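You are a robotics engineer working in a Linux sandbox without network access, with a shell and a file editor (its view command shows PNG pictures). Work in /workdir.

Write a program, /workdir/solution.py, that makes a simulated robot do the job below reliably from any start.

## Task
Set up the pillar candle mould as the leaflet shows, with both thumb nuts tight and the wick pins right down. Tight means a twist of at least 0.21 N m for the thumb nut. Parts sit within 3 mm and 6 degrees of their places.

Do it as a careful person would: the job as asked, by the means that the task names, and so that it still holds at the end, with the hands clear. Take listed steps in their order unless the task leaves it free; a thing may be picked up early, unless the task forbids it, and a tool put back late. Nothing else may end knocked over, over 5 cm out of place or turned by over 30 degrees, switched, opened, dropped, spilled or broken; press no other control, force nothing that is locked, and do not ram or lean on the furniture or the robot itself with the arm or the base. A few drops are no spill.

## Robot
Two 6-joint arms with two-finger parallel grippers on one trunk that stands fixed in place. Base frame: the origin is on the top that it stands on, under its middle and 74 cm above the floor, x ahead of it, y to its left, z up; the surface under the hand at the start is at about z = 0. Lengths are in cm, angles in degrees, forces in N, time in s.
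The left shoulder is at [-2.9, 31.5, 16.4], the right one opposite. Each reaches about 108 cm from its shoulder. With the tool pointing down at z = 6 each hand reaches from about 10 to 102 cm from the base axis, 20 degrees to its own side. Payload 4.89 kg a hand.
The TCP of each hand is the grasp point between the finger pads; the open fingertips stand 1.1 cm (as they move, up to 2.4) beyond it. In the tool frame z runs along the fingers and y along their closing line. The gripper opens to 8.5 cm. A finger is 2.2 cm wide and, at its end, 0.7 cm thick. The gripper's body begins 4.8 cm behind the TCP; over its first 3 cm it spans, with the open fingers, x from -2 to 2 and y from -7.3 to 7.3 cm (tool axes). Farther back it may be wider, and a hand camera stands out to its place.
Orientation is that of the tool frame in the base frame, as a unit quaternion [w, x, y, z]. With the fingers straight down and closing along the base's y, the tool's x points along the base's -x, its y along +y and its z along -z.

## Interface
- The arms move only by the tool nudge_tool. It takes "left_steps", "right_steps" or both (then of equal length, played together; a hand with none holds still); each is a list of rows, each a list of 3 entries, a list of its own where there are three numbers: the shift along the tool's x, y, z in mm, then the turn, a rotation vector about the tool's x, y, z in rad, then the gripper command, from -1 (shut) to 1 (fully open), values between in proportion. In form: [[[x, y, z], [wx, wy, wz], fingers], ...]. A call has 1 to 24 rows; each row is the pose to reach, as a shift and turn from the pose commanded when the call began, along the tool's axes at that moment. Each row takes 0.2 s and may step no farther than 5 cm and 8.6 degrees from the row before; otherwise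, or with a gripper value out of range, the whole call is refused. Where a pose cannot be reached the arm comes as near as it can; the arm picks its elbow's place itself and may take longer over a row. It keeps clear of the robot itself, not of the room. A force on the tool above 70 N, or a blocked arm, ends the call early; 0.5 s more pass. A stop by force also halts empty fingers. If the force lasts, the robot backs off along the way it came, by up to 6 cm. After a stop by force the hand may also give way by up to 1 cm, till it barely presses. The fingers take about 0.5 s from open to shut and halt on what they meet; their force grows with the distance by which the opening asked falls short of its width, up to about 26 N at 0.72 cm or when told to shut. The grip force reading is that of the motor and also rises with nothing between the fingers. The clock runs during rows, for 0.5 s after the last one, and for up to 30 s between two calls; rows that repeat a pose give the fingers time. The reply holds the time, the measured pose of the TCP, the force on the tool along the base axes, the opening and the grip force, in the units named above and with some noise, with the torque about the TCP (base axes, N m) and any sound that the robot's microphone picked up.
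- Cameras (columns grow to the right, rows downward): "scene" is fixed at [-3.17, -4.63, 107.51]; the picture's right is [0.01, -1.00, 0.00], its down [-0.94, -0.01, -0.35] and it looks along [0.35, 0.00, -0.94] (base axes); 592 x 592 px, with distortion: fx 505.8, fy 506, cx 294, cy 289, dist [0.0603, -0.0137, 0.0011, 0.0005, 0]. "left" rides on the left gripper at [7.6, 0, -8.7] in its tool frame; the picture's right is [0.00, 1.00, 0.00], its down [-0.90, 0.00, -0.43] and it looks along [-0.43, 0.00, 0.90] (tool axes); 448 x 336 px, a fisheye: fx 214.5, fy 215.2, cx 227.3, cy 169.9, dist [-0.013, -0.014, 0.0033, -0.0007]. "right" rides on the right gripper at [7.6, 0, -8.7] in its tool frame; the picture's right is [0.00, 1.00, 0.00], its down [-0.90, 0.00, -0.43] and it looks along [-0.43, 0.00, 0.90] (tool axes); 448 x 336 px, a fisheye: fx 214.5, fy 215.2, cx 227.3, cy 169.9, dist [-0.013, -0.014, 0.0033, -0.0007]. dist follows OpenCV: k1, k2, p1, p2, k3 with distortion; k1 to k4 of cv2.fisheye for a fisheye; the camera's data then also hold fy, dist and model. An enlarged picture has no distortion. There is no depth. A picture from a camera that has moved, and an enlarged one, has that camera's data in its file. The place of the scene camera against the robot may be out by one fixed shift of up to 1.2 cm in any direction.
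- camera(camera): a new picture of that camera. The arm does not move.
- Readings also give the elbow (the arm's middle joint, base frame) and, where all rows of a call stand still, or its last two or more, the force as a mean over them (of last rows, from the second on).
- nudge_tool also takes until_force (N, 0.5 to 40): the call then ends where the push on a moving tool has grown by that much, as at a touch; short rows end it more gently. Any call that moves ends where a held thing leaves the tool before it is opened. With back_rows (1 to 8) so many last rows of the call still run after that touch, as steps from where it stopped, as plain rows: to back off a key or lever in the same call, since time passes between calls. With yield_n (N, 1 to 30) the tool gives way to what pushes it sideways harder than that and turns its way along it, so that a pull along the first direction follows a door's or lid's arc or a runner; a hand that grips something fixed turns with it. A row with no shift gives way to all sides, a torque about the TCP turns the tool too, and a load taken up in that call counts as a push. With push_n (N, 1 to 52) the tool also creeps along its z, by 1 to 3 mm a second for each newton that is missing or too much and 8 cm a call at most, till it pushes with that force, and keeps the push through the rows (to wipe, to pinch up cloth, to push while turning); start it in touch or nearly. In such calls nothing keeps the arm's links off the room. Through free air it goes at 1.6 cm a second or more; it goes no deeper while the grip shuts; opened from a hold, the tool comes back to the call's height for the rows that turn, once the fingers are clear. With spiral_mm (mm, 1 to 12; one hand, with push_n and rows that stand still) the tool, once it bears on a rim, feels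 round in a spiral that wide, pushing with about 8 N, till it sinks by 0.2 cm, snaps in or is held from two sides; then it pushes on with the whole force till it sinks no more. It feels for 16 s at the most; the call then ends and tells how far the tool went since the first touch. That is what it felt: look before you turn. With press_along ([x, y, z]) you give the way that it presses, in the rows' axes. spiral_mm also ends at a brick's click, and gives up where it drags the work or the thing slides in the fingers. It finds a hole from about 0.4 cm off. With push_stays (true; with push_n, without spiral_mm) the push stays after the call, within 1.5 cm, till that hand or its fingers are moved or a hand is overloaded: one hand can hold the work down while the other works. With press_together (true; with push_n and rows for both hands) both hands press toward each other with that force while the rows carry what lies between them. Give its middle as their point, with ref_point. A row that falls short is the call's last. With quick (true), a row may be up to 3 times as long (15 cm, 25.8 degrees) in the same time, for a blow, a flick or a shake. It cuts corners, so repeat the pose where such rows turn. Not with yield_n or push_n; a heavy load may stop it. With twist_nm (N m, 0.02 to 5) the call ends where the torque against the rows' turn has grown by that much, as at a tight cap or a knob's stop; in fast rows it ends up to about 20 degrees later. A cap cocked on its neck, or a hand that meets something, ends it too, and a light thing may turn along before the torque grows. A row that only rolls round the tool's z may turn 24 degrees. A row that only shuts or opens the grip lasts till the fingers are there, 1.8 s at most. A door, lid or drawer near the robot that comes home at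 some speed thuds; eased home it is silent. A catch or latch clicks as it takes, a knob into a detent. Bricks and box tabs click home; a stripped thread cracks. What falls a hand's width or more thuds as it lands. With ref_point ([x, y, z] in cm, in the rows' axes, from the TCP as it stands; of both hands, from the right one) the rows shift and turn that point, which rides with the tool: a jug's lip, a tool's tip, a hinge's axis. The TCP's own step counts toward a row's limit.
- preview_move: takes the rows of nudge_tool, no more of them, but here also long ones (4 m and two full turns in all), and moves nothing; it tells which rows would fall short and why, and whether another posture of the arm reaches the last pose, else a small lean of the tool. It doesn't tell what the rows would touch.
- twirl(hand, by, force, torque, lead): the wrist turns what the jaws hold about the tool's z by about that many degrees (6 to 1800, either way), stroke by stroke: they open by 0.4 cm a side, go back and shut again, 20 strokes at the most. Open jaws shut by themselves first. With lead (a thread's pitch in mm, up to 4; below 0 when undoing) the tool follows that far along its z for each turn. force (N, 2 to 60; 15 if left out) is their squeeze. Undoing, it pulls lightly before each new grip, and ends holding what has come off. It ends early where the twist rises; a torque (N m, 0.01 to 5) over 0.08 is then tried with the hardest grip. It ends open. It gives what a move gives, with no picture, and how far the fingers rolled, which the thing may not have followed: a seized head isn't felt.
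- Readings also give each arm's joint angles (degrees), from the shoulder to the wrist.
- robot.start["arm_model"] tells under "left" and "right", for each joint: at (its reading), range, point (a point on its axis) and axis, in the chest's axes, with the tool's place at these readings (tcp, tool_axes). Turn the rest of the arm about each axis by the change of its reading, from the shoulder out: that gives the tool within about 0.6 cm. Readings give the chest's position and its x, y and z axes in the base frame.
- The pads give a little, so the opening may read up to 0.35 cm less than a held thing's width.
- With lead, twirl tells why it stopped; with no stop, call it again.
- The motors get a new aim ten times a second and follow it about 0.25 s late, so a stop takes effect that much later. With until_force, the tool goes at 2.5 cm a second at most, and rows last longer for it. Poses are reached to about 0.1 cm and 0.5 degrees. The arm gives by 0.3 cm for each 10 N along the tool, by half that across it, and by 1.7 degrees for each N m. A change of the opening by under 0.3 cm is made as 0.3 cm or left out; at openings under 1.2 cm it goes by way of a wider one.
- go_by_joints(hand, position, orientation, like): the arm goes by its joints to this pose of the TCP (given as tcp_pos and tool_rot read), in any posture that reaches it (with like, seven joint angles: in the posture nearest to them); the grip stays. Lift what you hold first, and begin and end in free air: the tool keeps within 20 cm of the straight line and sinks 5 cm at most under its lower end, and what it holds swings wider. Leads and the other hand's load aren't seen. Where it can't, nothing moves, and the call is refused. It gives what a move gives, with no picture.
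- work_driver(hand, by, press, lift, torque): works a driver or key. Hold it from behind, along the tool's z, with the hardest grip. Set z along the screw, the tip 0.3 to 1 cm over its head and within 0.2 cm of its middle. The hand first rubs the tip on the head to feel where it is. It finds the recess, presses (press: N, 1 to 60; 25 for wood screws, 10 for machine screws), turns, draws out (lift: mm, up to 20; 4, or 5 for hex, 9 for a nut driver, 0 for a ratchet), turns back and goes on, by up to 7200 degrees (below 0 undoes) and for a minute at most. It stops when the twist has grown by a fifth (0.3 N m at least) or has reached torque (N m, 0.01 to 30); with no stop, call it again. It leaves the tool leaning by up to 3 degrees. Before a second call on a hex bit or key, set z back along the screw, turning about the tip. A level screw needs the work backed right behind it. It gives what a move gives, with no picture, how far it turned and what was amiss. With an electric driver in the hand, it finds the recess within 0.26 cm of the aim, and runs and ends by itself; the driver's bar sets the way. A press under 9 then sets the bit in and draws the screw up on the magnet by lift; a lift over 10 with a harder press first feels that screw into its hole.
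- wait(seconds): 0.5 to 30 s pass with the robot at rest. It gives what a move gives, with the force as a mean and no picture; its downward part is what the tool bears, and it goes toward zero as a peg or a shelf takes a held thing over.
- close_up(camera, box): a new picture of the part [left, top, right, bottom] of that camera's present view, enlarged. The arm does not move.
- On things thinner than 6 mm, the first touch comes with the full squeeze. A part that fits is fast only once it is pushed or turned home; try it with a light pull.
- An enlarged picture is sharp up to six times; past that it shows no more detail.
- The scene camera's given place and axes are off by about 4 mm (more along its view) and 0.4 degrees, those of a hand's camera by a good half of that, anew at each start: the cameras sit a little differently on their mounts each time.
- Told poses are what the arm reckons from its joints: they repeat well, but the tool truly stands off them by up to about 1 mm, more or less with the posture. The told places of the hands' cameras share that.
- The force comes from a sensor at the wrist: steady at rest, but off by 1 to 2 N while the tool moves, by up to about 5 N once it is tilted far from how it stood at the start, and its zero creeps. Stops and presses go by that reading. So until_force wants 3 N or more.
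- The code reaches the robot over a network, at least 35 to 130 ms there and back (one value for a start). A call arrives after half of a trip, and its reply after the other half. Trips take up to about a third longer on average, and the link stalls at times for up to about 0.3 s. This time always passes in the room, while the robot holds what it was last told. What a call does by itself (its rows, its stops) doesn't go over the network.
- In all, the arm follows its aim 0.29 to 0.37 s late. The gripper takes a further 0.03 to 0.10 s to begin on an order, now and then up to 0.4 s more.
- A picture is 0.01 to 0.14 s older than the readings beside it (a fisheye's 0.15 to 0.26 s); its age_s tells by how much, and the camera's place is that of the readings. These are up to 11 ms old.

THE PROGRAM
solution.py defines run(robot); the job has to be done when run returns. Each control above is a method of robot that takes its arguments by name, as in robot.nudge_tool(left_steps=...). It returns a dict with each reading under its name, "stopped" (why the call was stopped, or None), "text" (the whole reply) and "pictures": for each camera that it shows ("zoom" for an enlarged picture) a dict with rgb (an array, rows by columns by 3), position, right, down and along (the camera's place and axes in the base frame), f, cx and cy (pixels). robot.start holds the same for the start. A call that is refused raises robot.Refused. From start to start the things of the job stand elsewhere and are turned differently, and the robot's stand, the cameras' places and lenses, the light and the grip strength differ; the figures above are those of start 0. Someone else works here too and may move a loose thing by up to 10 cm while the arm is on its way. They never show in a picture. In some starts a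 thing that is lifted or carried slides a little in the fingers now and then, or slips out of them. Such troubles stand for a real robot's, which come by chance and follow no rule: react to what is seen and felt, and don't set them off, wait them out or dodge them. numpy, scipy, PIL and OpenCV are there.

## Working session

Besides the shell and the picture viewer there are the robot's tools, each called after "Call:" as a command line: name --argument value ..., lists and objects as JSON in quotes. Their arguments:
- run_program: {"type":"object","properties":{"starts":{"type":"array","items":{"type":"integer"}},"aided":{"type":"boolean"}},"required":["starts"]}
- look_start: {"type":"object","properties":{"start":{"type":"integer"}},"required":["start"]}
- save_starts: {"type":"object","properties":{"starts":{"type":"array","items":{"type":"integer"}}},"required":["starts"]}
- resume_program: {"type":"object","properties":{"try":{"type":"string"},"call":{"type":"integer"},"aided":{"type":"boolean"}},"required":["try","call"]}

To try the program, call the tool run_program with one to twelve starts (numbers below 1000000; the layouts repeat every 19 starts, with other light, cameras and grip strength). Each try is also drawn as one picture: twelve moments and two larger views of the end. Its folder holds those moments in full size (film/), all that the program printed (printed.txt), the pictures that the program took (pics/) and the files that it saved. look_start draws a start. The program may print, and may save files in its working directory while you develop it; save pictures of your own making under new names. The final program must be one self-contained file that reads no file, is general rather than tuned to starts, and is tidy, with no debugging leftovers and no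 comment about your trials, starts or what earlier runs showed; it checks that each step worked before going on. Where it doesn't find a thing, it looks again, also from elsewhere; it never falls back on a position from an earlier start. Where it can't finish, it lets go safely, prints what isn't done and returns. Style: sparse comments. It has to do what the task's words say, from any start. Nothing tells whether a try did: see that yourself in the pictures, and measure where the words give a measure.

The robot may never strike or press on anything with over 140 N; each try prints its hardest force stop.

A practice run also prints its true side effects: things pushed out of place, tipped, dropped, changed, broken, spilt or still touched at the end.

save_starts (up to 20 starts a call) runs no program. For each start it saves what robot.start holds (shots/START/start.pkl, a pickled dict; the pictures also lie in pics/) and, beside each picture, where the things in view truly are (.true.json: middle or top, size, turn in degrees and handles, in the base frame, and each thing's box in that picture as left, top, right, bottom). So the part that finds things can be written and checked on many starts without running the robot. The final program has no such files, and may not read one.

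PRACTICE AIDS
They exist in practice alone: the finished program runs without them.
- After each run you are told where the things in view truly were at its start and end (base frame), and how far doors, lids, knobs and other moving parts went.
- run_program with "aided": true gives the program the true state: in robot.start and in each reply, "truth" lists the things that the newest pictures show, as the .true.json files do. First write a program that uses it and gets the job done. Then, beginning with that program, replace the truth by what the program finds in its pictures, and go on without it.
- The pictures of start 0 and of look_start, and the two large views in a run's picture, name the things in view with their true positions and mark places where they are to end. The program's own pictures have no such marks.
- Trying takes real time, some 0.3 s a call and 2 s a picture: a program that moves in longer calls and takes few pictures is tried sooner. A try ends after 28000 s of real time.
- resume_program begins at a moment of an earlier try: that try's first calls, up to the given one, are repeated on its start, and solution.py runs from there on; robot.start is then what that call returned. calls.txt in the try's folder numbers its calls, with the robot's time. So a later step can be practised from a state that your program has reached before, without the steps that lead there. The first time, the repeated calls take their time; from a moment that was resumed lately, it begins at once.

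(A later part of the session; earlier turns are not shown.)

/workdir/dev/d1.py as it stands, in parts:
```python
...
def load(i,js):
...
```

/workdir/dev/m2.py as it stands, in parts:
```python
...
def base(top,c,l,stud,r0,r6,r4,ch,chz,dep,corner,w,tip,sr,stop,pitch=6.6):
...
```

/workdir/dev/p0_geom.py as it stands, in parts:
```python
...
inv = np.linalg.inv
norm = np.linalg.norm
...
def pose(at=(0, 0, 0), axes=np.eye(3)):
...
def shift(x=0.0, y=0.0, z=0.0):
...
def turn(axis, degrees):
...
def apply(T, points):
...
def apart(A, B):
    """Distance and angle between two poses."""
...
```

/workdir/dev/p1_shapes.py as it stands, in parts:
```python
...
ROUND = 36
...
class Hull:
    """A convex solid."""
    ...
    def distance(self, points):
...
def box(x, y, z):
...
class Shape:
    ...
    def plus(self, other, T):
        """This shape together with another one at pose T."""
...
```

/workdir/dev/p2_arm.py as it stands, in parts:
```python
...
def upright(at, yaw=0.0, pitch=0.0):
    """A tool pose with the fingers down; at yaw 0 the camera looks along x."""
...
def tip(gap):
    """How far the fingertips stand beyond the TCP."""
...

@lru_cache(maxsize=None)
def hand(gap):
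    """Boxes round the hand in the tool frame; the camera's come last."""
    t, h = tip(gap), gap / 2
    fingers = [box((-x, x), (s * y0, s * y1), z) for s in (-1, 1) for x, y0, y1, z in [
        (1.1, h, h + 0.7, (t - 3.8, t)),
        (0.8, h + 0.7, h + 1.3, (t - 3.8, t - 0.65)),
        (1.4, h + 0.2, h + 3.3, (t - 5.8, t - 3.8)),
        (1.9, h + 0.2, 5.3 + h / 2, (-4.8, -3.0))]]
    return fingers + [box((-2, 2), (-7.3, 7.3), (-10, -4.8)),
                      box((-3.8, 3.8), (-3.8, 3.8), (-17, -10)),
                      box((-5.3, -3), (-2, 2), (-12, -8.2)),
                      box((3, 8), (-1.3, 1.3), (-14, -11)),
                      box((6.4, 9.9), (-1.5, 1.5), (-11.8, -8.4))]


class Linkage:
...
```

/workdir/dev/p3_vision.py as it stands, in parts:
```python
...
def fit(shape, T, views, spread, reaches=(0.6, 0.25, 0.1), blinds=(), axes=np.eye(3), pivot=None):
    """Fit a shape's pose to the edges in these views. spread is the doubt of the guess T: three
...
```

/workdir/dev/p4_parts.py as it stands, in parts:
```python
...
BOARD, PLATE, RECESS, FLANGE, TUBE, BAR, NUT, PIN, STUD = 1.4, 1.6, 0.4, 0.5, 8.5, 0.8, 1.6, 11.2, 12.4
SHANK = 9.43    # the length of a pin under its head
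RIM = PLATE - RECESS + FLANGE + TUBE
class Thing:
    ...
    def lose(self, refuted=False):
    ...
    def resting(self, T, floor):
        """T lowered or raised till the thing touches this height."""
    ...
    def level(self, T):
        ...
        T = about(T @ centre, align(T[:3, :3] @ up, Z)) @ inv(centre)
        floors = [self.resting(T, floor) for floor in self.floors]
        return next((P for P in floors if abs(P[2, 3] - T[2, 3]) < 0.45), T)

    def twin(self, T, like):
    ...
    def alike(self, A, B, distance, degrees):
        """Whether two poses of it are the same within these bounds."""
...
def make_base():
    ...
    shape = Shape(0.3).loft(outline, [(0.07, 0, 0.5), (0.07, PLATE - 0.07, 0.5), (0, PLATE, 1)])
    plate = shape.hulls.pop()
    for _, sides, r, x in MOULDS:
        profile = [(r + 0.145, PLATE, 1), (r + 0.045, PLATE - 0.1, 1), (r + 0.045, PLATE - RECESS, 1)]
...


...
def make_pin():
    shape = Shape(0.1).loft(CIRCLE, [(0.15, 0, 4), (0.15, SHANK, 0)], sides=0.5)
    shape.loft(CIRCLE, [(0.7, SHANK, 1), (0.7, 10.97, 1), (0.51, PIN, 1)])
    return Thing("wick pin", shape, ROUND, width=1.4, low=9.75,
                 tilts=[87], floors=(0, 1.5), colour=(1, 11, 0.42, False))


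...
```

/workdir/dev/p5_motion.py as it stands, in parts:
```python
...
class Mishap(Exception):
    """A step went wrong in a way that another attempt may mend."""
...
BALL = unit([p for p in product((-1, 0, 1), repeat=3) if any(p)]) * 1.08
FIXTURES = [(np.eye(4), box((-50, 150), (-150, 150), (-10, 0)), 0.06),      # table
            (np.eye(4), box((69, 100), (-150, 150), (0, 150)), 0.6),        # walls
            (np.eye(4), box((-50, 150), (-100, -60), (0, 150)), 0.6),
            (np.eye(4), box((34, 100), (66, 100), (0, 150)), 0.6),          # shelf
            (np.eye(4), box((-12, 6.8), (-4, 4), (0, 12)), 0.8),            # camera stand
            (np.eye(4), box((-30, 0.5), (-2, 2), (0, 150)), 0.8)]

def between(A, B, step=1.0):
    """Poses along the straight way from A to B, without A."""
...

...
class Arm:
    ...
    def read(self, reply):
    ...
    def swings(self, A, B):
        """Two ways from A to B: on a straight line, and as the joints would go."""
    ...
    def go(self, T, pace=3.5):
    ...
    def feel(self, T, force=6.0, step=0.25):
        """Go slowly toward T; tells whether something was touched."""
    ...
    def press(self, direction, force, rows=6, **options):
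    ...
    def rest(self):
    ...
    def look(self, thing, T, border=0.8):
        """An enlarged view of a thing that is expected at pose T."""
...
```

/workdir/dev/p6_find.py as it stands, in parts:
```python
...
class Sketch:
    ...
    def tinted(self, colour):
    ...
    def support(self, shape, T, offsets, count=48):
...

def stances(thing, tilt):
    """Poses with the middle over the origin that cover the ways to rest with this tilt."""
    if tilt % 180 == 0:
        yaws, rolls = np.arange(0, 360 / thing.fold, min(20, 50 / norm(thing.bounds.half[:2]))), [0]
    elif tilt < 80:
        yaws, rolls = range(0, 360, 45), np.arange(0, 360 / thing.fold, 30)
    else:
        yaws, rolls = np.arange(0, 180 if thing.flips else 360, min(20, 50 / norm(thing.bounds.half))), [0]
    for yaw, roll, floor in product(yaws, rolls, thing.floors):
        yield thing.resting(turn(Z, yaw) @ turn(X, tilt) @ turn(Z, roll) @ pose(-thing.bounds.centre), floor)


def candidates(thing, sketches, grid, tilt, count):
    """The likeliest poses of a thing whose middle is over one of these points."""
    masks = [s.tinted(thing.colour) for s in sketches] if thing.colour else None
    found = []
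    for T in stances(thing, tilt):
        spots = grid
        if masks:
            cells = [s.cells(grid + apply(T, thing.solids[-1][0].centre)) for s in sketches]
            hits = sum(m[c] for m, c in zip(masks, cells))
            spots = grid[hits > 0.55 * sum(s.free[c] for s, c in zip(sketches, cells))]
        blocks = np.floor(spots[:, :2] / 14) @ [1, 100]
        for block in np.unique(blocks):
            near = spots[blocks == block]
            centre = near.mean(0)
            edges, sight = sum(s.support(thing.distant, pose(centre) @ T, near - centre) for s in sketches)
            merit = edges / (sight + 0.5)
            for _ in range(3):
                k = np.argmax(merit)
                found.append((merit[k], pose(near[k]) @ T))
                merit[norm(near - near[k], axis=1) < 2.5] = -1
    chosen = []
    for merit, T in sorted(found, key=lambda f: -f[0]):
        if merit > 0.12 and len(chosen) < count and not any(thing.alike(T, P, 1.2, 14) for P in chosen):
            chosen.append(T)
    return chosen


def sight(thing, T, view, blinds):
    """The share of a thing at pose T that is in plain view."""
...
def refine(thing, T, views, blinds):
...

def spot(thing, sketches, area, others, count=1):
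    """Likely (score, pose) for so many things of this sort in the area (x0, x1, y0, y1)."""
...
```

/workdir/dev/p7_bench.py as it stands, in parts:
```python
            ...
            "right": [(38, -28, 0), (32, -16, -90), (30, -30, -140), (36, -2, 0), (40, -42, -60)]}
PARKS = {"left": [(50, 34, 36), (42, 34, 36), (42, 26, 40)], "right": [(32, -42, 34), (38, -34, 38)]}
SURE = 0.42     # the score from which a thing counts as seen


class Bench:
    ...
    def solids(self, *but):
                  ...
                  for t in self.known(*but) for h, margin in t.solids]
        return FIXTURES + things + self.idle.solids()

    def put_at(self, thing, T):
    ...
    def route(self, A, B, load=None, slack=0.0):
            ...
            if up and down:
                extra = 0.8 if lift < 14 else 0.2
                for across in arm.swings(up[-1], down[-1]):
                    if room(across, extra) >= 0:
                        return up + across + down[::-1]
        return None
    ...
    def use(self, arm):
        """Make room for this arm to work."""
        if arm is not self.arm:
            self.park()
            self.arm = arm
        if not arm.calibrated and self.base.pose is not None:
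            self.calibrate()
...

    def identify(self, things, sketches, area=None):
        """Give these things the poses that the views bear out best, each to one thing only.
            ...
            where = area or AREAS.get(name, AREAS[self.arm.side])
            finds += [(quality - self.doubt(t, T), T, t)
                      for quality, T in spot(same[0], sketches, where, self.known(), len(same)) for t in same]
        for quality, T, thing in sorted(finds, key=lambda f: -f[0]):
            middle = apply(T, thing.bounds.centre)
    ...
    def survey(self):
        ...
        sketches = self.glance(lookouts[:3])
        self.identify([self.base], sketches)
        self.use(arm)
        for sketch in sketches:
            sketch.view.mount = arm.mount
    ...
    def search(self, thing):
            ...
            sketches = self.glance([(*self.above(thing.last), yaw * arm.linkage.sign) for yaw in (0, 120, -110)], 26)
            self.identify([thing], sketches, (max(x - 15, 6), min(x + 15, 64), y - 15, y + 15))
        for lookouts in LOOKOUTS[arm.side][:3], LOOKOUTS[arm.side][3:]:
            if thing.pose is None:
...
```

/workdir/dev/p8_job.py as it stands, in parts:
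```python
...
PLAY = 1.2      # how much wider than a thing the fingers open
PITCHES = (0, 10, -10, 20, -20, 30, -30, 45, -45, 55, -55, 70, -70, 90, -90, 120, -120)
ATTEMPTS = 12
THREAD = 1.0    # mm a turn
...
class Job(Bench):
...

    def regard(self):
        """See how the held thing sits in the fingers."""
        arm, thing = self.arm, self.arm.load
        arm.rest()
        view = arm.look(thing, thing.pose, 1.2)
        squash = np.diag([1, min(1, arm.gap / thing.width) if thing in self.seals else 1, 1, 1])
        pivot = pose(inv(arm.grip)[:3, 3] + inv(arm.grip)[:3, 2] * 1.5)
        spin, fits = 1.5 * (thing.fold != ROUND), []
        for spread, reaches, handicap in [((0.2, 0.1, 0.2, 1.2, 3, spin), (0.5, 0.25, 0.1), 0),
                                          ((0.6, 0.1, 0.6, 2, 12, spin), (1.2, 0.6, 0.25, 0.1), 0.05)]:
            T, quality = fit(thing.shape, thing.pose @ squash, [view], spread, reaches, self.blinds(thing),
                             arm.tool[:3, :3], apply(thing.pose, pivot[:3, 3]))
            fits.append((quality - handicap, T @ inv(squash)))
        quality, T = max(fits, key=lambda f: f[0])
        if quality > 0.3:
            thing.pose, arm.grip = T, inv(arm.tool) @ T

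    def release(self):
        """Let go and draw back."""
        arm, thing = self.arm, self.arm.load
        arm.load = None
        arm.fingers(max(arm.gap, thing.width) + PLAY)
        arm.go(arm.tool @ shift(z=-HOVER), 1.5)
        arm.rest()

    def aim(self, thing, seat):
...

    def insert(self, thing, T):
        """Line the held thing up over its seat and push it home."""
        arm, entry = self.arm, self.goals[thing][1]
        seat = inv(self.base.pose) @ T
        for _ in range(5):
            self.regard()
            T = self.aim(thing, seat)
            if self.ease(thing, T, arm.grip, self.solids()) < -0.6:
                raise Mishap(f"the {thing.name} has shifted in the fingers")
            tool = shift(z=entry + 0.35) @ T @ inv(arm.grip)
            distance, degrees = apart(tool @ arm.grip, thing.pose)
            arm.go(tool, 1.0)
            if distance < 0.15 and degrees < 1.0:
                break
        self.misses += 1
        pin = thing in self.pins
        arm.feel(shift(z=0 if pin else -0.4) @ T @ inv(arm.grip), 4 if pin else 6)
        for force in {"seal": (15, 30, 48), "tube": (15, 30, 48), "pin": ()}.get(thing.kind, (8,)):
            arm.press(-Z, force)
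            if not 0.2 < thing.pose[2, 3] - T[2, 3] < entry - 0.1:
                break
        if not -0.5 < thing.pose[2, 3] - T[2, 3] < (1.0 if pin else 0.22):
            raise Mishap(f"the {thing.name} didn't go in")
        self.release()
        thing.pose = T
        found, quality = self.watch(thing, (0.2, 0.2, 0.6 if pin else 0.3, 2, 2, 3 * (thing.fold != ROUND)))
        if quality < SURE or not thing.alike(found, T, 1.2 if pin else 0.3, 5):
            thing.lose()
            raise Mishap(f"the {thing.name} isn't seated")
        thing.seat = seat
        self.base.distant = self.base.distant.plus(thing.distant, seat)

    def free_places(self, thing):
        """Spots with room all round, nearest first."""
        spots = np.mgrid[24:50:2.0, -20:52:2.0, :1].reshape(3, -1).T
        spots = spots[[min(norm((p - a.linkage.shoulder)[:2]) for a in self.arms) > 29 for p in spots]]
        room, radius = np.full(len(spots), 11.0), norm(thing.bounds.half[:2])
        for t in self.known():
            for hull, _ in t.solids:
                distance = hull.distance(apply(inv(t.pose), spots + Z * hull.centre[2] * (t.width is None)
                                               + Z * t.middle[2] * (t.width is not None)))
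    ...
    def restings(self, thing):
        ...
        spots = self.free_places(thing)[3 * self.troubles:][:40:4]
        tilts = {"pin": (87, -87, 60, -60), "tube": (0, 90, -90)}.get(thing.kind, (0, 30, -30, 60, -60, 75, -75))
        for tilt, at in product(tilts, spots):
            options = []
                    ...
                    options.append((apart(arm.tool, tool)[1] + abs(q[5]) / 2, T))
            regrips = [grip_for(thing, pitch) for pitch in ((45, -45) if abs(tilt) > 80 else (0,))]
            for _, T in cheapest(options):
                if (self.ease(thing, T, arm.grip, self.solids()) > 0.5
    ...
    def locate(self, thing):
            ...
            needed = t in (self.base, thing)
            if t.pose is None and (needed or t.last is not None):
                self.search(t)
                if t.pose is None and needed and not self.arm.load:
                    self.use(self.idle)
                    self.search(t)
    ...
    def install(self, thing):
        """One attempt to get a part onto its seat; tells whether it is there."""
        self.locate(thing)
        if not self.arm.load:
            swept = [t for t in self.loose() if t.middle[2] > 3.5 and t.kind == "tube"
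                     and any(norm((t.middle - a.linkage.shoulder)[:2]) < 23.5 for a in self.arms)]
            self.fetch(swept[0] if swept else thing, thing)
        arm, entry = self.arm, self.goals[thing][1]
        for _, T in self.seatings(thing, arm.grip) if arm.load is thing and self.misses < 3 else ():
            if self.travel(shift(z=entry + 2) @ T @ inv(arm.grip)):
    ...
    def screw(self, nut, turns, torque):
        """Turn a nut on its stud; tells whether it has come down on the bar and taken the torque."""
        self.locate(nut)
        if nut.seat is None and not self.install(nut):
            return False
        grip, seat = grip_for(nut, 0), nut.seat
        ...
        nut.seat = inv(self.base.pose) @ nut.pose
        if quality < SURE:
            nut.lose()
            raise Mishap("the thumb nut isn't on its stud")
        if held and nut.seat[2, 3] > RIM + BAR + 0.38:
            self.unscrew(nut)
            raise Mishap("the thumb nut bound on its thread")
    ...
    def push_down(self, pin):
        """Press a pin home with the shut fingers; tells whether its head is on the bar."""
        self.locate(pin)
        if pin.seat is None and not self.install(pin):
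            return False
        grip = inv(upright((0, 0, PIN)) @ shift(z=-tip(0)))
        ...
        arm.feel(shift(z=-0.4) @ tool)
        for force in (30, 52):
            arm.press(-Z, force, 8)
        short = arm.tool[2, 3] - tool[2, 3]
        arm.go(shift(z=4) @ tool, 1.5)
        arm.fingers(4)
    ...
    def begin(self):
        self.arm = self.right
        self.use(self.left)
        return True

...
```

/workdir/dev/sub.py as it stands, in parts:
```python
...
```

View /tmp/a.png

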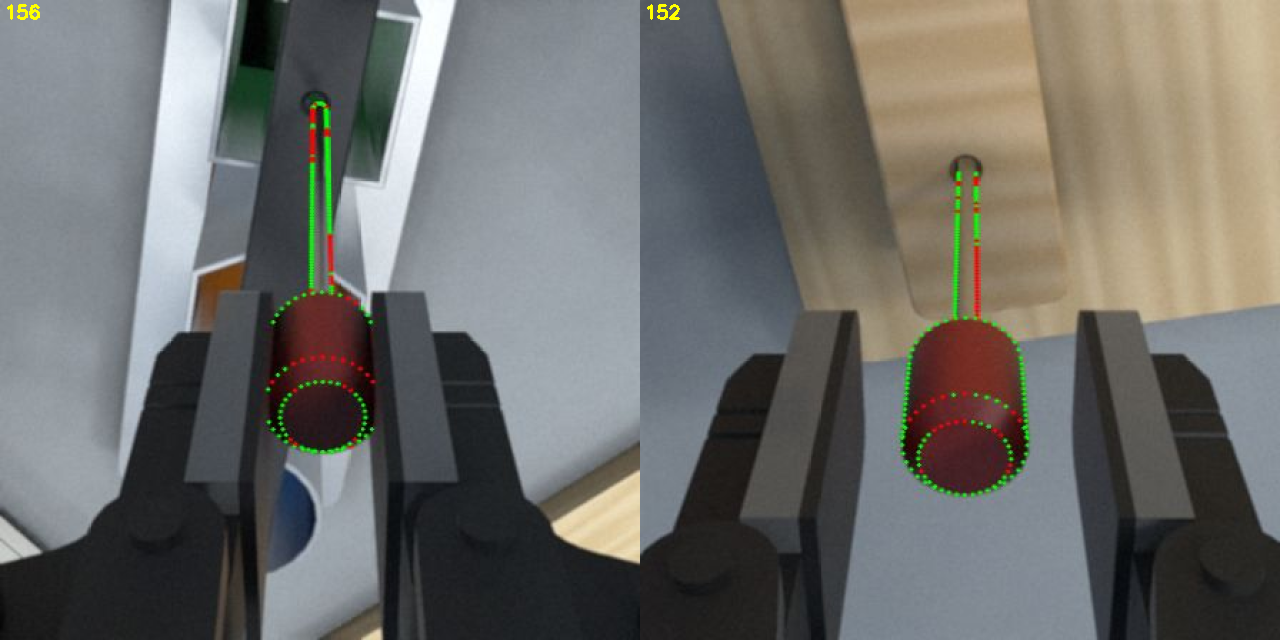

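```bash
cd /workdir; ls runs/015_start44/film | tr '\n' ' '; python3 - <<'E'
from PIL import Image
import glob
f=sorted(glob.glob('/workdir/runs/015_start44/film/*'))
a=Image.open(f[1]).convert('RGB');b=Image.open('/workdir/shots/6/pics/'+[x for x in sorted(__import__('os').listdir('/workdir/shots/6/pics')) if 'right' in x and x.endswith('png')][0]).convert('RGB')
print(a.size,b.size)
a=a.resize((700,700));b=b.resize((700,525))
im=Image.new('RGB',(1400,700));im.paste(a,(0,0));im.paste(b,(700,0));im.save('/tmp/a.png')
E
python3 - <<'E'
import json,glob
seen={}
for i in range(19):
    for f in glob.glob(f'/workdir/shots/{i}/pics/*.true.json'):
        t=json.load(open(f));t=t['things'] if isinstance(t,dict) else t
        for x in t: seen.setdefault(x['name'],{})[i]=x.get('centre') or x.get('top')
for n,v in seen.items():
    if not any(k in n for k in('seal','tube ','pin','nut','mould','bar')) or 'board' in n: print(n,{i:[round(c) for c in p[:2]] for i,p in v.items() if p})
E
```

```text
00_0s.png 01_38s.png 02_76s.png 03_133s.png 04_169s.png 05_211s.png 06_270s.png 07_338s.png 08_437s.png 09_590s.png 10_772s.png 11_947s.png (640, 400) (448, 336)
napkin {0: [36, -52], 1: [31, -52], 3: [31, -52], 4: [36, -57], 5: [31, -52], 6: [36, -42], 7: [31, -52], 8: [31, -62], 9: [31, -52], 10: [31, -47], 11: [36, -57], 12: [36, -52], 13: [36, -57], 14: [36, -57], 15: [36, -57], 16: [31, -47], 17: [36, -62], 18: [36, -57]}
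clamp board {0: [36, -28], 1: [31, -27], 2: [31, -38], 4: [35, -32], 5: [31, -28], 7: [31, -28], 9: [31, -28], 10: [30, -21], 11: [36, -32], 12: [35, -25], 13: [34, -30], 14: [34, -29], 15: [34, -32], 16: [31, -22], 17: [36, -38], 18: [33, -30]}
tube board {2: [31, 20], 6: [36, 40], 8: [31, 20]}
purple t-shirt {3: [59, 42]}
laundry basket {3: [59, 42]}
```

View /tmp/a.png

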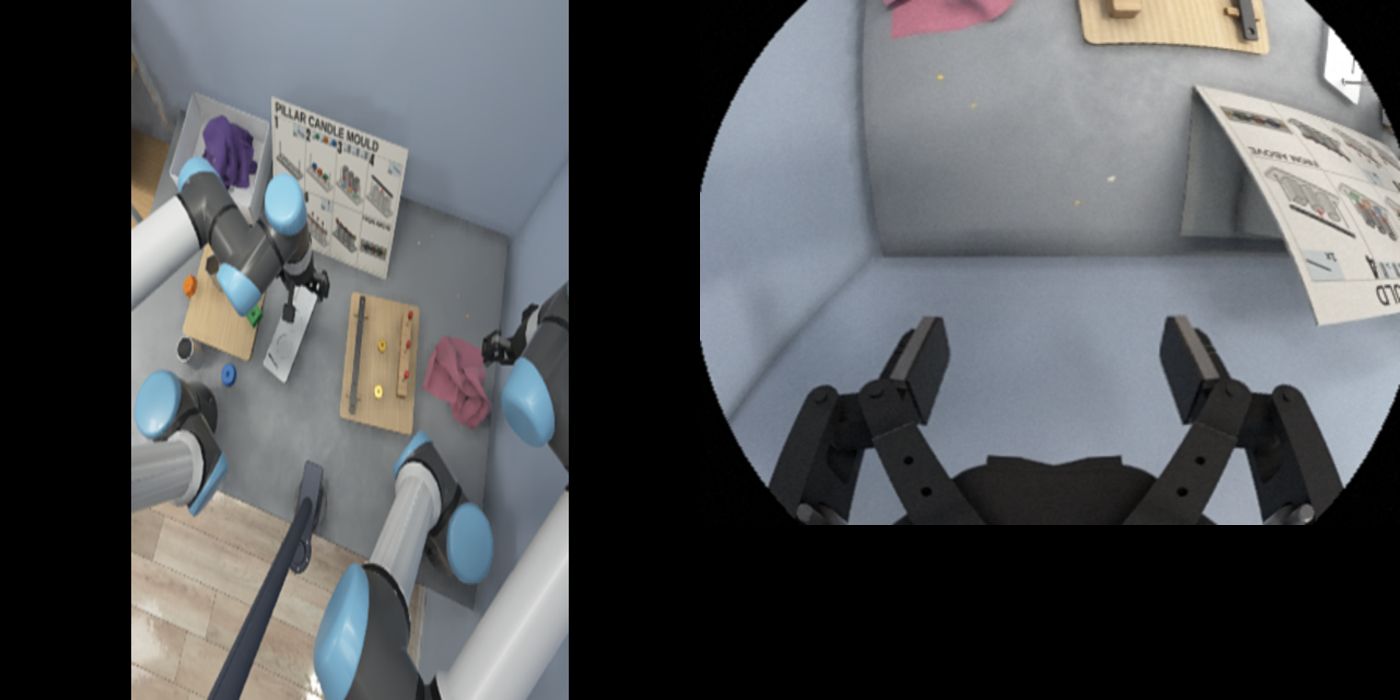

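```bash
cd /workdir/dev
python3 - <<'E'
from sub import sub
# ---- parts
sub('p4_parts.py','SHANK = 9.43 ','SHANK = 9.47 ')
sub('p4_parts.py','[(0.7, SHANK, 1), (0.7, 10.97, 1), (0.51, PIN, 1)]','[(0.684, SHANK, 1), (0.684, 10.975, 1), (0.5, PIN, 1)]')
sub('p4_parts.py','floors=(0, 1.5), colour=(1, 11','floors=(0, 1.55), colour=(1, 11')
sub('p4_parts.py','''    plate = shape.hulls.pop()
''','''    plate = Hull(shape.hulls.pop().points - 0.12 * Z)
''')
sub('p4_parts.py','''        floors = [self.resting(T, floor) for floor in self.floors]
        return next((P for P in floors if abs(P[2, 3] - T[2, 3]) < 0.45), T)
''','''        P = min((self.resting(T, floor) for floor in self.floors), key=lambda P: abs(P[2, 3] - T[2, 3]))
        return P if abs(P[2, 3] - T[2, 3]) < 0.45 else T
''')
# ---- motion
a=open('p5_motion.py').read()
i=a.index('FIXTURES = [');j=a.index('def between')
a=a[:i].rstrip('\n')+'''


@lru_cache(maxsize=None)
def fixtures(right, left):
    """The room, with the wall and the shelf at these y."""
    return [(np.eye(4), box(*spans), margin) for *spans, margin in [
        ((-50, 150), (-150, 150), (-10, 0), 0.06),      # table
        ((69, 100), (-150, 150), (0, 150), 0.6),        # walls
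        ((-50, 150), (-150, right), (0, 150), 0.6),
        ((34, 100), (left, 150), (0, 150), 0.6),        # shelf
        ((-12, 6.8), (-4, 4), (0, 12), 0.8),            # camera stand
        ((-30, 0.5), (-2, 2), (0, 150), 0.8)]]


'''+a[j:]
open('p5_motion.py','w').write(a)
# ---- find
a=open('p6_find.py').read()
i=a.index('def stances');j=a.index('def sight')
a=a[:i]+'''def stances(thing, tilt):
    """Poses on the table, with the middle over the origin, that cover the ways to rest with this tilt."""
    length, _, height = thing.bounds.half
    long, lying = thing.fold == 2, abs(tilt - 90) < 10
    if tilt % 180 == 0:
        span, arm, rolls = 360 / thing.fold, max(length, 2.5), [0]
    elif lying:
        span, arm, rolls = 180 if thing.flips else 360, max(length, height, 2.5), [0]
    else:
        span, arm = 360, length if long else max(height * np.sin(np.radians(tilt)), 1.1)
        rolls = [90] if long else np.arange(0, 360 / thing.fold, 30)
    for yaw, roll in product(np.arange(0, span, 50 / arm), rolls):
        yield thing.resting(turn(Z, yaw) @ turn(X, tilt) @ turn(Z, roll) @ pose(-thing.bounds.centre), 0)


def candidates(thing, sketches, grid, tilt, count):
    """The likeliest poses of a thing that rests on one of these points."""
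    masks = [s.tinted(thing.colour) for s in sketches] if thing.colour else None
    found = []
    for T in stances(thing, tilt):
        spots = grid
        if masks:
            cells = [s.cells(grid + apply(T, thing.solids[-1][0].centre)) for s in sketches]
            hits = sum(m[c] for m, c in zip(masks, cells))
            spots = grid[hits > 0.55 * sum(s.free[c] for s, c in zip(sketches, cells))]
        blocks = np.floor(spots / [14, 14, 4]) @ [1, 100, 10000]
        for block in np.unique(blocks):
            near = spots[blocks == block]
            centre = near.mean(0)
            edges, sight = sum(s.support(thing.distant, pose(centre) @ T, near - centre) for s in sketches)
            merit = edges / (sight + 0.5)
            for _ in range(4):
                k = np.argmax(merit)
                found.append((merit[k], pose(near[k]) @ T))
                merit[norm((near - near[k]) * [1, 1, 2], axis=1) < 2.5] = -1
    chosen = []
    for merit, T in sorted(found, key=lambda f: -f[0]):
        if merit > 0.12 and len(chosen) < count and not any(thing.alike(T, P, 1.2, 14) for P in chosen):
            chosen.append(T)
    return chosen


'''+a[j:]
i=a.index('def spot')
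a=a[:i]+'''def footings(thing, area, others, fallen):
    """Points in the area (x0, x1, y0, y1) that a thing may rest on."""
    plan = np.mgrid[area[0]:area[1]:0.6, area[2]:area[3]:0.6, :1].reshape(3, -1).T
    grid = [plan + floor * Z for floor in thing.floors]
    solids = [(t.pose, hull) for t in others for hull in t.shape.hulls]
    for T, hull in solids if fallen else ():
        top = apply(T, hull.points)[:, 2].max()
        if BOARD + 0.5 < top < STUD + 0.5:
            over = hull.distance(apply(inv(T), plan + apply(T, hull.centre)[2] * Z)) < 1.0
            grid.append(plan[over] + top * Z)
    grid = np.vstack(grid)
    for T, hull in solids:
        grid = grid[hull.distance(apply(inv(T), grid + 0.8 * Z)) > 0.4]
    return grid


def spot(thing, sketches, area, others, count=1, fallen=False):
    """Likely (score, pose) for so many things of this sort; one that has fallen may lean any way."""
    grid = footings(thing, area, others, fallen)
    views = [s.view for s in sketches]
    blinds = [(t.pose, h) for t in others for h in t.shape.hulls if not t.flat]
    odd = [t for t in (8, 16, 24, 36, 50, 68, 110, 155) if t < 90 or not thing.flips] if fallen else []
    found = []
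    for tilt in dict.fromkeys((0, *thing.tilts, *odd)):
        handicap = 0.12 if tilt > 100 else 0.02 if tilt else 0
        for T in candidates(thing, sketches, grid, tilt, count + (2 if thing.colour else 6)):
            quality, T = refine(thing, T, views, blinds)
            found.append((quality - handicap, T))
        if count == 1 and any(quality > 0.62 for quality, _ in found):
            break
    return found
'''
open('p6_find.py','w').write(a)
# ---- bench
sub('p7_bench.py','''"right": [(32, -42, 34), (38, -34, 38)]}
SURE = 0.42     # the score from which a thing counts as seen
''','''"right": [(32, -42, 34), (34, -36, 34), (36, -29, 36)]}
SURE = 0.42     # the score from which a thing counts as found
THERE = 0.29    # the score from which it counts as still there
SAG = 3.5       # room to leave under what is carried
''')
sub('p7_bench.py','''        return FIXTURES + things + self.idle.solids()
''','''        middles = [t.pose[1, 3] + y for t, y in zip(self.boards, (-29, 29)) if t.pose is not None]
        right, left = (max(middles) - 65, min(middles) + 64) if middles else (0, 0)
        return fixtures(min(round(right), -52), max(round(left), 56)) + things + self.idle.solids()
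''')
sub('p7_bench.py','''                extra = 0.8 if lift < 14 else 0.2
                for across in arm.swings(up[-1], down[-1]):
                    if room(across, extra) >= 0:
''','''                extra, sag = (0.8, SAG if load else 0) if lift < 19 else (0.2, 0)
                for across in arm.swings(up[-1], down[-1]):
                    if room(across, extra) >= 0 and (not sag or room([shift(z=-sag) @ T for T in across]) >= -1):
''')
sub('p7_bench.py','''        if arm is not self.arm:
            self.park()
            self.arm = arm
''','''        self.arm = self.right if arm is self.left else self.left
        self.park()
        self.arm = arm
''')
sub('p7_bench.py','''        if quality < SURE:
            thing.lose(refuted=True)
            raise Mishap(f"the {thing.name} isn't where it was")
        self.put_at(thing, T)
''','''        if quality < THERE:
            thing.lose(refuted=True)
            raise Mishap(f"the {thing.name} isn't where it was")
        self.put_at(thing, T)
''')
sub('p7_bench.py','''    def identify(self, things, sketches, area=None):''','''    def identify(self, things, sketches, area=None, fallen=False):''')
sub('p7_bench.py','''            finds += [(quality - self.doubt(t, T), T, t)
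                      for quality, T in spot(same[0], sketches, where, self.known(), len(same)) for t in same]
''','''            spots = spot(same[0], sketches, where, self.known(), len(same), fallen)
            finds += [(quality - self.doubt(t, T), T, t) for quality, T in spots for t in same]
''')
sub('p7_bench.py','''        self.identify([self.base], sketches)
        self.use(arm)
''','''        self.identify([self.base, props[-1]], sketches)
        self.right.parked = False   # the board tells how much room that arm has
        self.use(arm)
''')
sub('p7_bench.py','''            self.identify([thing], sketches, (max(x - 15, 6), min(x + 15, 64), y - 15, y + 15))
''','''            self.identify([thing], sketches, (max(x - 15, 6), min(x + 15, 64), y - 15, y + 15), bool(thing.width))
''')
sub('p8_job.py','''        self.arm = self.right
        self.use(self.left)
''','''        self.use(self.left)
''')
E
grep -n 'FIXTURES' *.py
```

```text
t2.py:3:print('start',L.clearance([L.tool],j.unseen),L.clearance([L.tool],FIXTURES),L.clearance([L.tool],j.right.solids()))
t2.py:8:    T=upright((x,y,33),yaw);print((x,y,yaw),L.linkage.joints(T),round(L.clearance([T],j.unseen),1),round(L.clearance([T],FIXTURES),1))
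t6.py:13:        if q is None or j.left.clearance([T],FIXTURES+[(t.pose,h,m) for t in j.known() for h,m in t.solids],8.5)<0.5:ok=False;break
```

```bash
cd /workdir/dev; python3 - <<'E'
from sub import sub
sub('p6_find.py','''    solids = [(t.pose, hull) for t in others for hull in t.shape.hulls]
    for T, hull in solids if fallen else ():
''','''    for T, hull in [(t.pose, hull) for t in others for hull in t.shape.hulls if fallen]:
''')
sub('p6_find.py','''    for T, hull in solids:
        grid = grid[hull.distance(apply(inv(T), grid + 0.8 * Z)) > 0.4]
''','''    for T, hull in [(t.pose, hull) for t in others for hull in t.shape.hulls if not t.flat]:
        grid = grid[hull.distance(apply(inv(T), grid + 1.2 * Z)) > 0.4]
''')
sub('p8_job.py','''PITCHES = (0, 10, -10, 20, -20, 30, -30, 45, -45, 55, -55, 70, -70, 90, -90, 120, -120)
''','''PITCHES = (0, *[s * p for p in (10, 20, 30, 45, 55, 70, 90, 120, 135, 150, 165) for s in (1, -1)], 180)
''')
a=open('p8_job.py').read()
i=a.index('    def regard(self):');j=a.index('    def release(self')
a=a[:i]+'''    def regard(self):
        """See how the held thing sits in the fingers; tells whether it was seen."""
        arm, thing = self.arm, self.arm.load
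        arm.rest()
        squash = np.diag([1, min(1, arm.gap / thing.width) if thing in self.seals else 1, 1, 1])
        pads, spin = arm.tool @ shift(z=1.5), 1.5 * (thing.fold != ROUND)

        def attempt(view, slip, spread, reaches, handicap):
            T, quality = fit(thing.shape, pads @ slip @ inv(pads) @ thing.pose @ squash, [view], spread,
                             reaches, self.blinds(thing), pads[:3, :3], pads[:3, 3])
            return quality - handicap, T @ inv(squash)

        view, wide = arm.look(thing, thing.pose, 1.2), ((0.6, 0.1, 0.6, 2, 12, spin), (1.2, 0.6, 0.25, 0.1), 0.05)
        fits = [attempt(view, np.eye(4), (0.2, 0.1, 0.2, 1.2, 3, spin), (0.5, 0.25, 0.1), 0),
                attempt(view, np.eye(4), *wide)]
        if max(quality for quality, _ in fits) < 0.45:
            view = arm.look(thing, thing.pose, 4.0)
            fits += [attempt(view, shift(x, 0, z) @ turn(Y, tilt), *wide)
                     for x, z, tilt in product((0, -1, 1), (0, 1.2, 2.4), (0, -16, 16, -32, 32))]
        quality, T = max(fits, key=lambda f: f[0])
        if quality > THERE:
            thing.pose, arm.grip = T, inv(arm.tool) @ T
        return quality > THERE

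'''+a[j:]
i=a.index('    def insert(self');j=a.index('    def free_places')
a=a[:i]+'''    def insert(self, thing, T):
        """Line the held thing up over its seat and push it home."""
        arm, entry, pin = self.arm, self.goals[thing][1], thing in self.pins
        seat = inv(self.base.pose) @ T
        aside = shift(*self.chance.normal(size=2) * 0.04 * self.misses)
        self.misses += 1
        for _ in range(5):
            seen = self.regard()
            T = self.aim(thing, seat)
            if not seen or self.ease(thing, T, arm.grip, self.solids()) < -0.6:
                raise Mishap(f"the {thing.name} has shifted in the fingers")
            tool = aside @ shift(z=entry + 0.35) @ T @ inv(arm.grip)
            distance, degrees = apart(tool @ arm.grip, thing.pose)
            arm.go(tool, 1.0)
            if distance < 0.15 and degrees < 1.0:
                break
        arm.feel(shift(z=-entry - (0.35 if pin else 0.75)) @ tool, 4 if pin else 6)
        for force in {"seal": (15, 30, 48), "tube": (15, 30, 48), "pin": ()}.get(thing.kind, (8,)):
            arm.press(-Z, force)
            if not 0.2 < thing.pose[2, 3] - T[2, 3] < max(entry - 0.1, 0.45):
                break
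        if not -0.5 < thing.pose[2, 3] - T[2, 3] < (1.0 if pin else 0.26):
            raise Mishap(f"the {thing.name} didn't go in")
        self.release()
        if not self.check(thing, seat):
            thing.lose()
            raise Mishap(f"the {thing.name} isn't seated")

    def check(self, thing, seat):
        """Look whether a thing is on this seat, and note it if so."""
        pin, T = thing in self.pins, self.base.pose @ seat
        thing.pose = T
        found, quality = self.watch(thing, (0.2, 0.2, 0.6 if pin else 0.3, 2, 2, 3 * (thing.fold != ROUND)))
        if quality < 0.36 or not thing.alike(found, T, 1.4 if pin else 0.3, 5):
            return False
        thing.seat, thing.last = seat, None
        self.base.distant = self.base.distant.plus(thing.distant, seat)
        return True

    def landed(self, thing):
        """Whether a nut or pin that slipped out over its seat has dropped onto it."""
        seat, last = self.goals[thing][0], thing.last
        if norm((last - apply(self.base.pose @ seat, thing.bounds.centre))[:2]) > 1.0:
            return False
        self.arm.opening, found = 4, False
        if self.travel(*[upright(last * [1, 1, 0] + 19 * Z, yaw) for yaw in (0, 45, -45, 90, -90)]):
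            self.arm.rest()
            found = self.check(thing, seat)
        thing.pose = thing.pose if found else None
        return found

'''+a[j:]
open('p8_job.py','w').write(a)
sub('p8_job.py','''        tilts = {"pin": (87, -87, 60, -60), "tube": (0, 90, -90)}.get(thing.kind, (0, 30, -30, 60, -60, 75, -75))
''','''        tilts = {"pin": (87, -87, 60, -60), "tube": (0, 90, -90)}.get(thing.kind, (0, 30, -30, 60, -60, 180))
''')
sub('p8_job.py','''            regrips = [grip_for(thing, pitch) for pitch in ((45, -45) if abs(tilt) > 80 else (0,))]
''','''            pitch = 120 if tilt == 180 else 45 if abs(tilt) > 80 else 0
            regrips = [grip_for(thing, p) for p in {pitch, -pitch}]
''')
sub('p8_job.py','''        self.regard()
        for tilt, T in islice(self.restings(thing), 8):
            if self.travel(shift(z=1.5) @ T @ inv(arm.grip)):
                self.regard()
                arm.go(shift(z=0.8) @ T @ inv(arm.grip), 1.0)
''','''        height = 1.5 if self.regard() else 5
        for tilt, T in islice(self.restings(thing), 8):
            if self.travel(shift(z=height) @ T @ inv(arm.grip)):
                if self.regard():
                    arm.go(shift(z=0.8) @ T @ inv(arm.grip), 1.0)
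''')
sub('p8_job.py','''        self.locate(thing)
        if not self.arm.load:
            swept''','''        self.locate(thing)
        if thing.seat is not None:
            return True
        if not self.arm.load:
            swept''')
sub('p8_job.py','''arm.load is thing and self.misses < 3 else ():''','''arm.load is thing and self.misses < 4 else ():''')
sub('p8_job.py','''            if t.pose is None and (needed or t.last is not None):
                self.search(t)
''','''            if t.pose is None and (needed or t.last is not None):
                if t.last is None or t.kind not in ("nut", "pin") or not self.landed(t):
                    self.search(t)
''')
sub('p8_job.py','''        self.locate(nut)
        if nut.seat is None and not self.install(nut):
''','''        if not self.install(nut):
''')
sub('p8_job.py','''        self.locate(pin)
        if pin.seat is None and not self.install(pin):
''','''        if not self.install(pin):
''')
sub('p8_job.py','''        for force in (30, 52):
            arm.press(-Z, force, 8)
        short = arm.tool[2, 3] - tool[2, 3]
''','''        for force in (15, 30, 52):
            arm.press(-Z, force)
            short = arm.tool[2, 3] - tool[2, 3]
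            if short < 0.12:
                break
''')
E
grep -h -B4 "push_n': 52" ../runs/015_start*/log.txt | grep -o "watch clamp bar ([^)]*)\|| \[[^]]*\]" | tr '\n' ' ' | sed 's/watch/\n/g' | sed 's/([^,]*,[^,]*,//; s/\[[^,]*,[^,]*,//g' | head -20
```

```text
 clamp bar 10.12) 
 clamp bar 10.08) 
 clamp bar 10.10) 
 clamp bar 10.27) 
 clamp bar 10.38) 
 clamp bar 10.40) 
 clamp bar 10.33) 
 clamp bar 10.21) 
 clamp bar 10.22) 
 clamp bar 10.29) 
 clamp bar 10.35) 
 clamp bar 10.39) 
 clamp bar 10.52) 
 clamp bar 10.24) 
 clamp bar 10.19) 
 clamp bar 10.20) 
 clamp bar 10.10) 
 clamp bar 10.14) 
 clamp bar 10.11) 
```

```bash
cd /workdir/dev; python3 - <<'E'
import re,glob
for f in sorted(glob.glob('../runs/015_start*/log.txt')):
    L=open(f).read().split('\n');o=[]
    for i,l in enumerate(L):
        if "push_n': 52" in l:
            z=[float(re.search(r'\| \[[^,]*,[^,]*, ([\d.]+)',x)[1]) for x in L[i-2:i+1]]
            bar=[float(re.search(r',([\d.]+)\)',x)[1]) for x in L[i-6:i] if 'watch clamp' in x][-1]
            pins=[re.search(r',([\d.]+)\) ',x)[1] for x in L[i-6:i+2] if 'watch wick' in x]
            o.append((z,bar,pins))
    for x in o: print(f[-10:-8],x)
E
python3 -c "
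from common import *
print(tip(0), RIM+BAR-SHANK+PIN+tip(0))"; grep -h "torque asked\|too hard" ../runs/015_start*/log.txt | grep -o "'torque': [0-9.]*\|rolled: [-0-9.]*" | tr '\n' ' ' | sed "s/'torque': /\n/g; s/rolled://" | tr '\n' ';'
```

```text
2.388333088307356 15.118333088307354
;0.15  399.0 ;0.33 rolled: 204.0 ;0.33 rolled: 0.0 ;0.33 rolled: 0.0 ;0.15 rolled: 398.0 ;0.33 rolled: 227.0 ;0.33 rolled: 0.0 ;0.33 rolled: 0.0 ;0.15 rolled: 404.0 ;0.33 rolled: 206.0 ;0.33 rolled: 6.0 ;0.33 rolled: 331.0 ;0.15 rolled: 398.0 ;0.33 rolled: 208.0 ;0.33 rolled: 27.0 ;0.33 rolled: 0.0 ;0.15 rolled: 409.0 ;0.33 rolled: 193.0 ;0.33 rolled: 0.0 ;0.33 rolled: 8.0 ;0.15 rolled: 399.0 ;0.33 rolled: 173.0 ;0.33 rolled: 0.0 ;0.33 rolled: 5.0 Traceback (most recent call last):
  File "<stdin>", line 6, in <module>
TypeError: 'NoneType' object is not subscriptable
```

```bash
cd /workdir/dev; python3 - <<'E'
import re,glob
for f in sorted(glob.glob('../runs/015_start*/log.txt')):
    L=open(f).read().split('\n');o=[]
    for i,l in enumerate(L):
        if "push_n': 52" in l:
            z=[float(re.search(r'\[[^,\[]*,[^,]*, ([\d.]+)\]',x.split('->')[1])[1]) for x in L[i-2:i+1]]
            bar=[float(re.search(r',([\d.]+)\)',x)[1]) for x in L[i-6:i] if 'watch clamp' in x][-1]
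            pins=[re.search(r',([\d.]+)\) ',x)[1] for x in L[i-6:i+2] if 'watch wick' in x]
            o.append((z,bar,pins))
    print(f[-10:-8],*o)
E
grep -h "twirl\|watch thumb" ../runs/015_start40/log.txt | tail -22 | sed 's/the twist at the wrist rose to the//g; s/np.float64//; s/  */ /g' | cut -c1-210
```

```text
38 ([15.06, 15.04, 15.03], 10.12, ['1.37', '1.34']) ([15.05, 15.02, 15.01], 10.08, ['1.35', '1.35']) ([15.06, 15.04, 15.02], 10.1, ['1.32', '1.34'])
39 ([15.15, 15.13, 15.11], 10.27, ['1.60', '1.54']) ([16.61, 16.58, 16.58], 10.38, ['3.08', '2.92']) ([16.64, 15.1, 15.08], 10.4, ['2.92', '1.55']) ([15.11, 15.09, 15.07], 10.33, ['1.58', '1.58'])
40 ([15.1, 15.06, 15.05], 10.21, ['1.47', '1.41']) ([15.11, 15.09, 15.07], 10.22, ['1.43', '1.44']) ([15.06, 15.04, 15.02], 10.29, ['1.51', '1.50'])
[617 730s] #86 watch thumb nut (26.18,-19.34,11.61) y30 t0.0 q=0.71 mv [0.14 0.36] err [ 0.08 -0.04 0.01] tt0
[620 732s] #87 watch thumb nut (26.18,-19.32,11.59) y30 t0.0 q=0.68 mv [0.03 0.04] err [ 0.08 -0.02 -0.01] tt0
[624 738s] #88 watch thumb nut (26.17,-19.33,11.61) y30 t0.0 q=0.78 mv [0.03 0.04] err [ 0.07 -0.03 0.01] tt0
[626 802s] twirl {'hand': 'right', 'by': 891.0, 'torque': 0.15, 'lead': (1.0)} -> | fingers rolled: 891.0 strokes: 7 [26.17, -19.28, 14.16] [-0.5, 0.2, 0.3] 4.07
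[627 858s] twirl {'hand': 'right', 'by': 891.0, 'torque': 0.15, 'lead': (1.0)} -> | fingers rolled: 890.0 strokes: 6 [26.18, -19.3, 13.96] [-0.1, 0.1, 0.3] 4.07
[628 904s] twirl {'hand': 'right', 'by': 891.0, 'torque': 0.15, 'lead': (1.0)} -> torque asked for | fingers rolled: 404.0 strokes: 5 stopped: torque asked for [26.04, -19.29, 13.78] [-0.3, -0.2, 0.6] 4.05
[633 908s] #90 watch thumb nut (26.03,-19.30,10.95) y18 t0.2 q=0.76 mv [ 0.03 11.84] err [ 0.13 -0.1 -0.05] tt0
[636 911s] #91 watch thumb nut (37.80,0.73,11.05) y41 t0.0 q=0.66 mv [0.12 0.51] err [ 0.1 -0.07 0.05] tt0
[639 914s] #92 watch thumb nut (37.80,0.70,11.03) y41 t0.0 q=0.65 mv [0.04 0.06] err [ 0.1 -0.1 0.03] tt0
[643 919s] #93 watch thumb nut (37.79,0.71,11.04) y41 t0.0 q=0.76 mv [0.02 0.1 ] err [ 0.09 -0.09 0.04] tt0
[645 948s] twirl {'hand': 'right', 'by': 891.0, 'torque': 0.33, 'lead': (1.0)} -> torque asked for | fingers rolled: 206.0 strokes: 4 stopped: torque asked for [37.78, 0.73, 13.73] [-0.4, 0.3, 0.2] 4.07
[652 951s] #95 watch thumb nut (37.79,0.74,10.96) y38 t0.3 q=0.71 mv [0.06 2.64] err [ 0.09 -0.06 -0.04] tt0
[655 955s] #96 watch thumb nut (26.02,-19.31,11.01) y18 t0.0 q=0.71 mv [0.1 0.34] err [ 0.02 -0.11 0.01] tt0
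[658 958s] #97 watch thumb nut (26.02,-19.32,11.00) y18 t0.0 q=0.70 mv [0.01 0.03] err [ 0.02 -0.12 0. ] tt0
[662 963s] #98 watch thumb nut (26.01,-19.30,10.98) y18 t0.0 q=0.77 mv [0.03 0.02] err [ 0.01 -0.1 -0.02] tt0
[664 977s] twirl {'hand': 'right', 'by': 891.0, 'torque': 0.33, 'lead': (1.0)} -> torque asked for | fingers rolled: 6.0 strokes: 2 stopped: torque asked for [26.01, -19.29, 13.75] [0.1, 0.2, 0.7] 4.16
[671 979s] #100 watch thumb nut (26.00,-19.30,11.00) y17 t0.2 q=0.73 mv [0.01 0.31] err [ 0.1 -0.1 0. ] tt0
[674 984s] #101 watch thumb nut (37.77,0.70,10.99) y38 t0.0 q=0.64 mv [0.05 0.11] err [ 0.07 -0.1 -0.01] tt0
[677 986s] #102 watch thumb nut (37.77,0.68,10.97) y38 t0.0 q=0.65 mv [0.03 0.1 ] err [ 0.07 -0.12 -0.03] tt0
[681 992s] #103 watch thumb nut (37.78,0.70,10.96) y38 t0.0 q=0.75 mv [0.03 0.05] err [ 0.08 -0.1 -0.04] tt0
[683 1043s] twirl {'hand': 'right', 'by': 891.0, 'torque': 0.33, 'lead': (1.0)} -> torque asked for | fingers rolled: 331.0 strokes: 7 stopped: torque asked for [37.71, 0.7, 13.67] [-0.5, 0.2, 0.3] 4.12
[690 1046s] #105 watch thumb nut (37.79,0.72,10.96) y43 t0.4 q=0.64 mv [0.09 4.71] err [ 0.08 -0.09 -0.04] tt0Traceback (most recent call last):
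  File "<stdin>", line 6, in <module>
IndexError: list index out of range
```

```bash
cd /workdir; python3 dev/lg.py '015_start39' 862 925 -a | grep -v 'watch mould\|watch clamp' | cut -c1-175 | sed 's/the force on the tool.*|/|/' | tail -16; grep -h -A0 "until_force': 4}" runs/015_start*/log.txt | grep -o '| \[.*' | awk '{print $4,$5,$6,$7}' | tr '\n' ' '
```

```text
[862 1130s] #136 watch wick pin (26.67,-34.27,1.33) y-52 t0.2 q=0.61 mv [0.18 0.21] err [0.05 0.02 -0.27] tt1
[866 1140s] INSERT wick pin (28.81,0.01,2.63) y41 t0.0
[868 1141s] #137 regard wick pin (28.97,0.12,13.08) y41 t1.3 q=0.62 gap 1.4 dg [0.34 -0.06 -0.05 -0.45 -1.18 0.] err [0.05 0.19 -0.32] tt1
[875 1144s] #140 regard wick pin (28.71,0.11,11.44) y41 t0.6 q=0.58 gap 1.4 dg [-0.05 0.07 -0.02 0.37 0.47 -0.01] err [0.07 0.1 -0.36] tt0
[886 1158s] #143 watch wick pin (29.36,0.49,3.08) y41 t5.5 q=0.66 mv [0.81 5.61] err [-0.15 0.04 0.06] tt6
[895 1166s] {'until_force': 6.0} -> row 7 (right hand): | [28.84, 0.12, 16.61] [0.4, -0.3, 1.3] 0.0
[896 1168s] {'push_n': 30} -> | [28.87, 0.15, 16.58] [-3.1, -2.3, 29.1] 0.0
[897 1170s] {'push_n': 52} -> | [28.89, 0.16, 16.58] [-7.3, -5.9, 52.4] 0.0
[901 1174s] #146 watch wick pin (28.75,-0.04,2.92) y41 t1.1 q=0.43 mv [1.33 1.16] err [-0.44 -0.21 -0.08] tt6
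[910 1182s] {'until_force': 6.0} -> row 7 (right hand): | [28.87, 0.09, 16.64] [0.4, -0.2, 1.2] 0.0
[911 1184s] {'push_n': 30} -> | [28.82, 0.04, 15.1] [-5.2, -6.0, 29.0] 0.0
[912 1186s] {'push_n': 52} -> | [28.82, 0.04, 15.08] [-8.8, -10.4, 52.1] 0.0
[916 1190s] #149 watch wick pin (28.82,0.05,1.55) y41 t0.2 q=0.56 mv [0.05 0.18] err [-0.06 -0.04 0.05] tt0
[916 1190s] == setting the square tube's wick pin real 2312 cpu 123
[916 1190s] TAKE right wick pin (38.53,-33.87,1.58) y-8 t0.0 lean 0
[919 1195s] #150 watch wick pin (38.66,-33.94,1.31) y-8 t0.2 q=0.62 mv [0.23 0.24] err [0.05 0.08 -0.29] tt1
```

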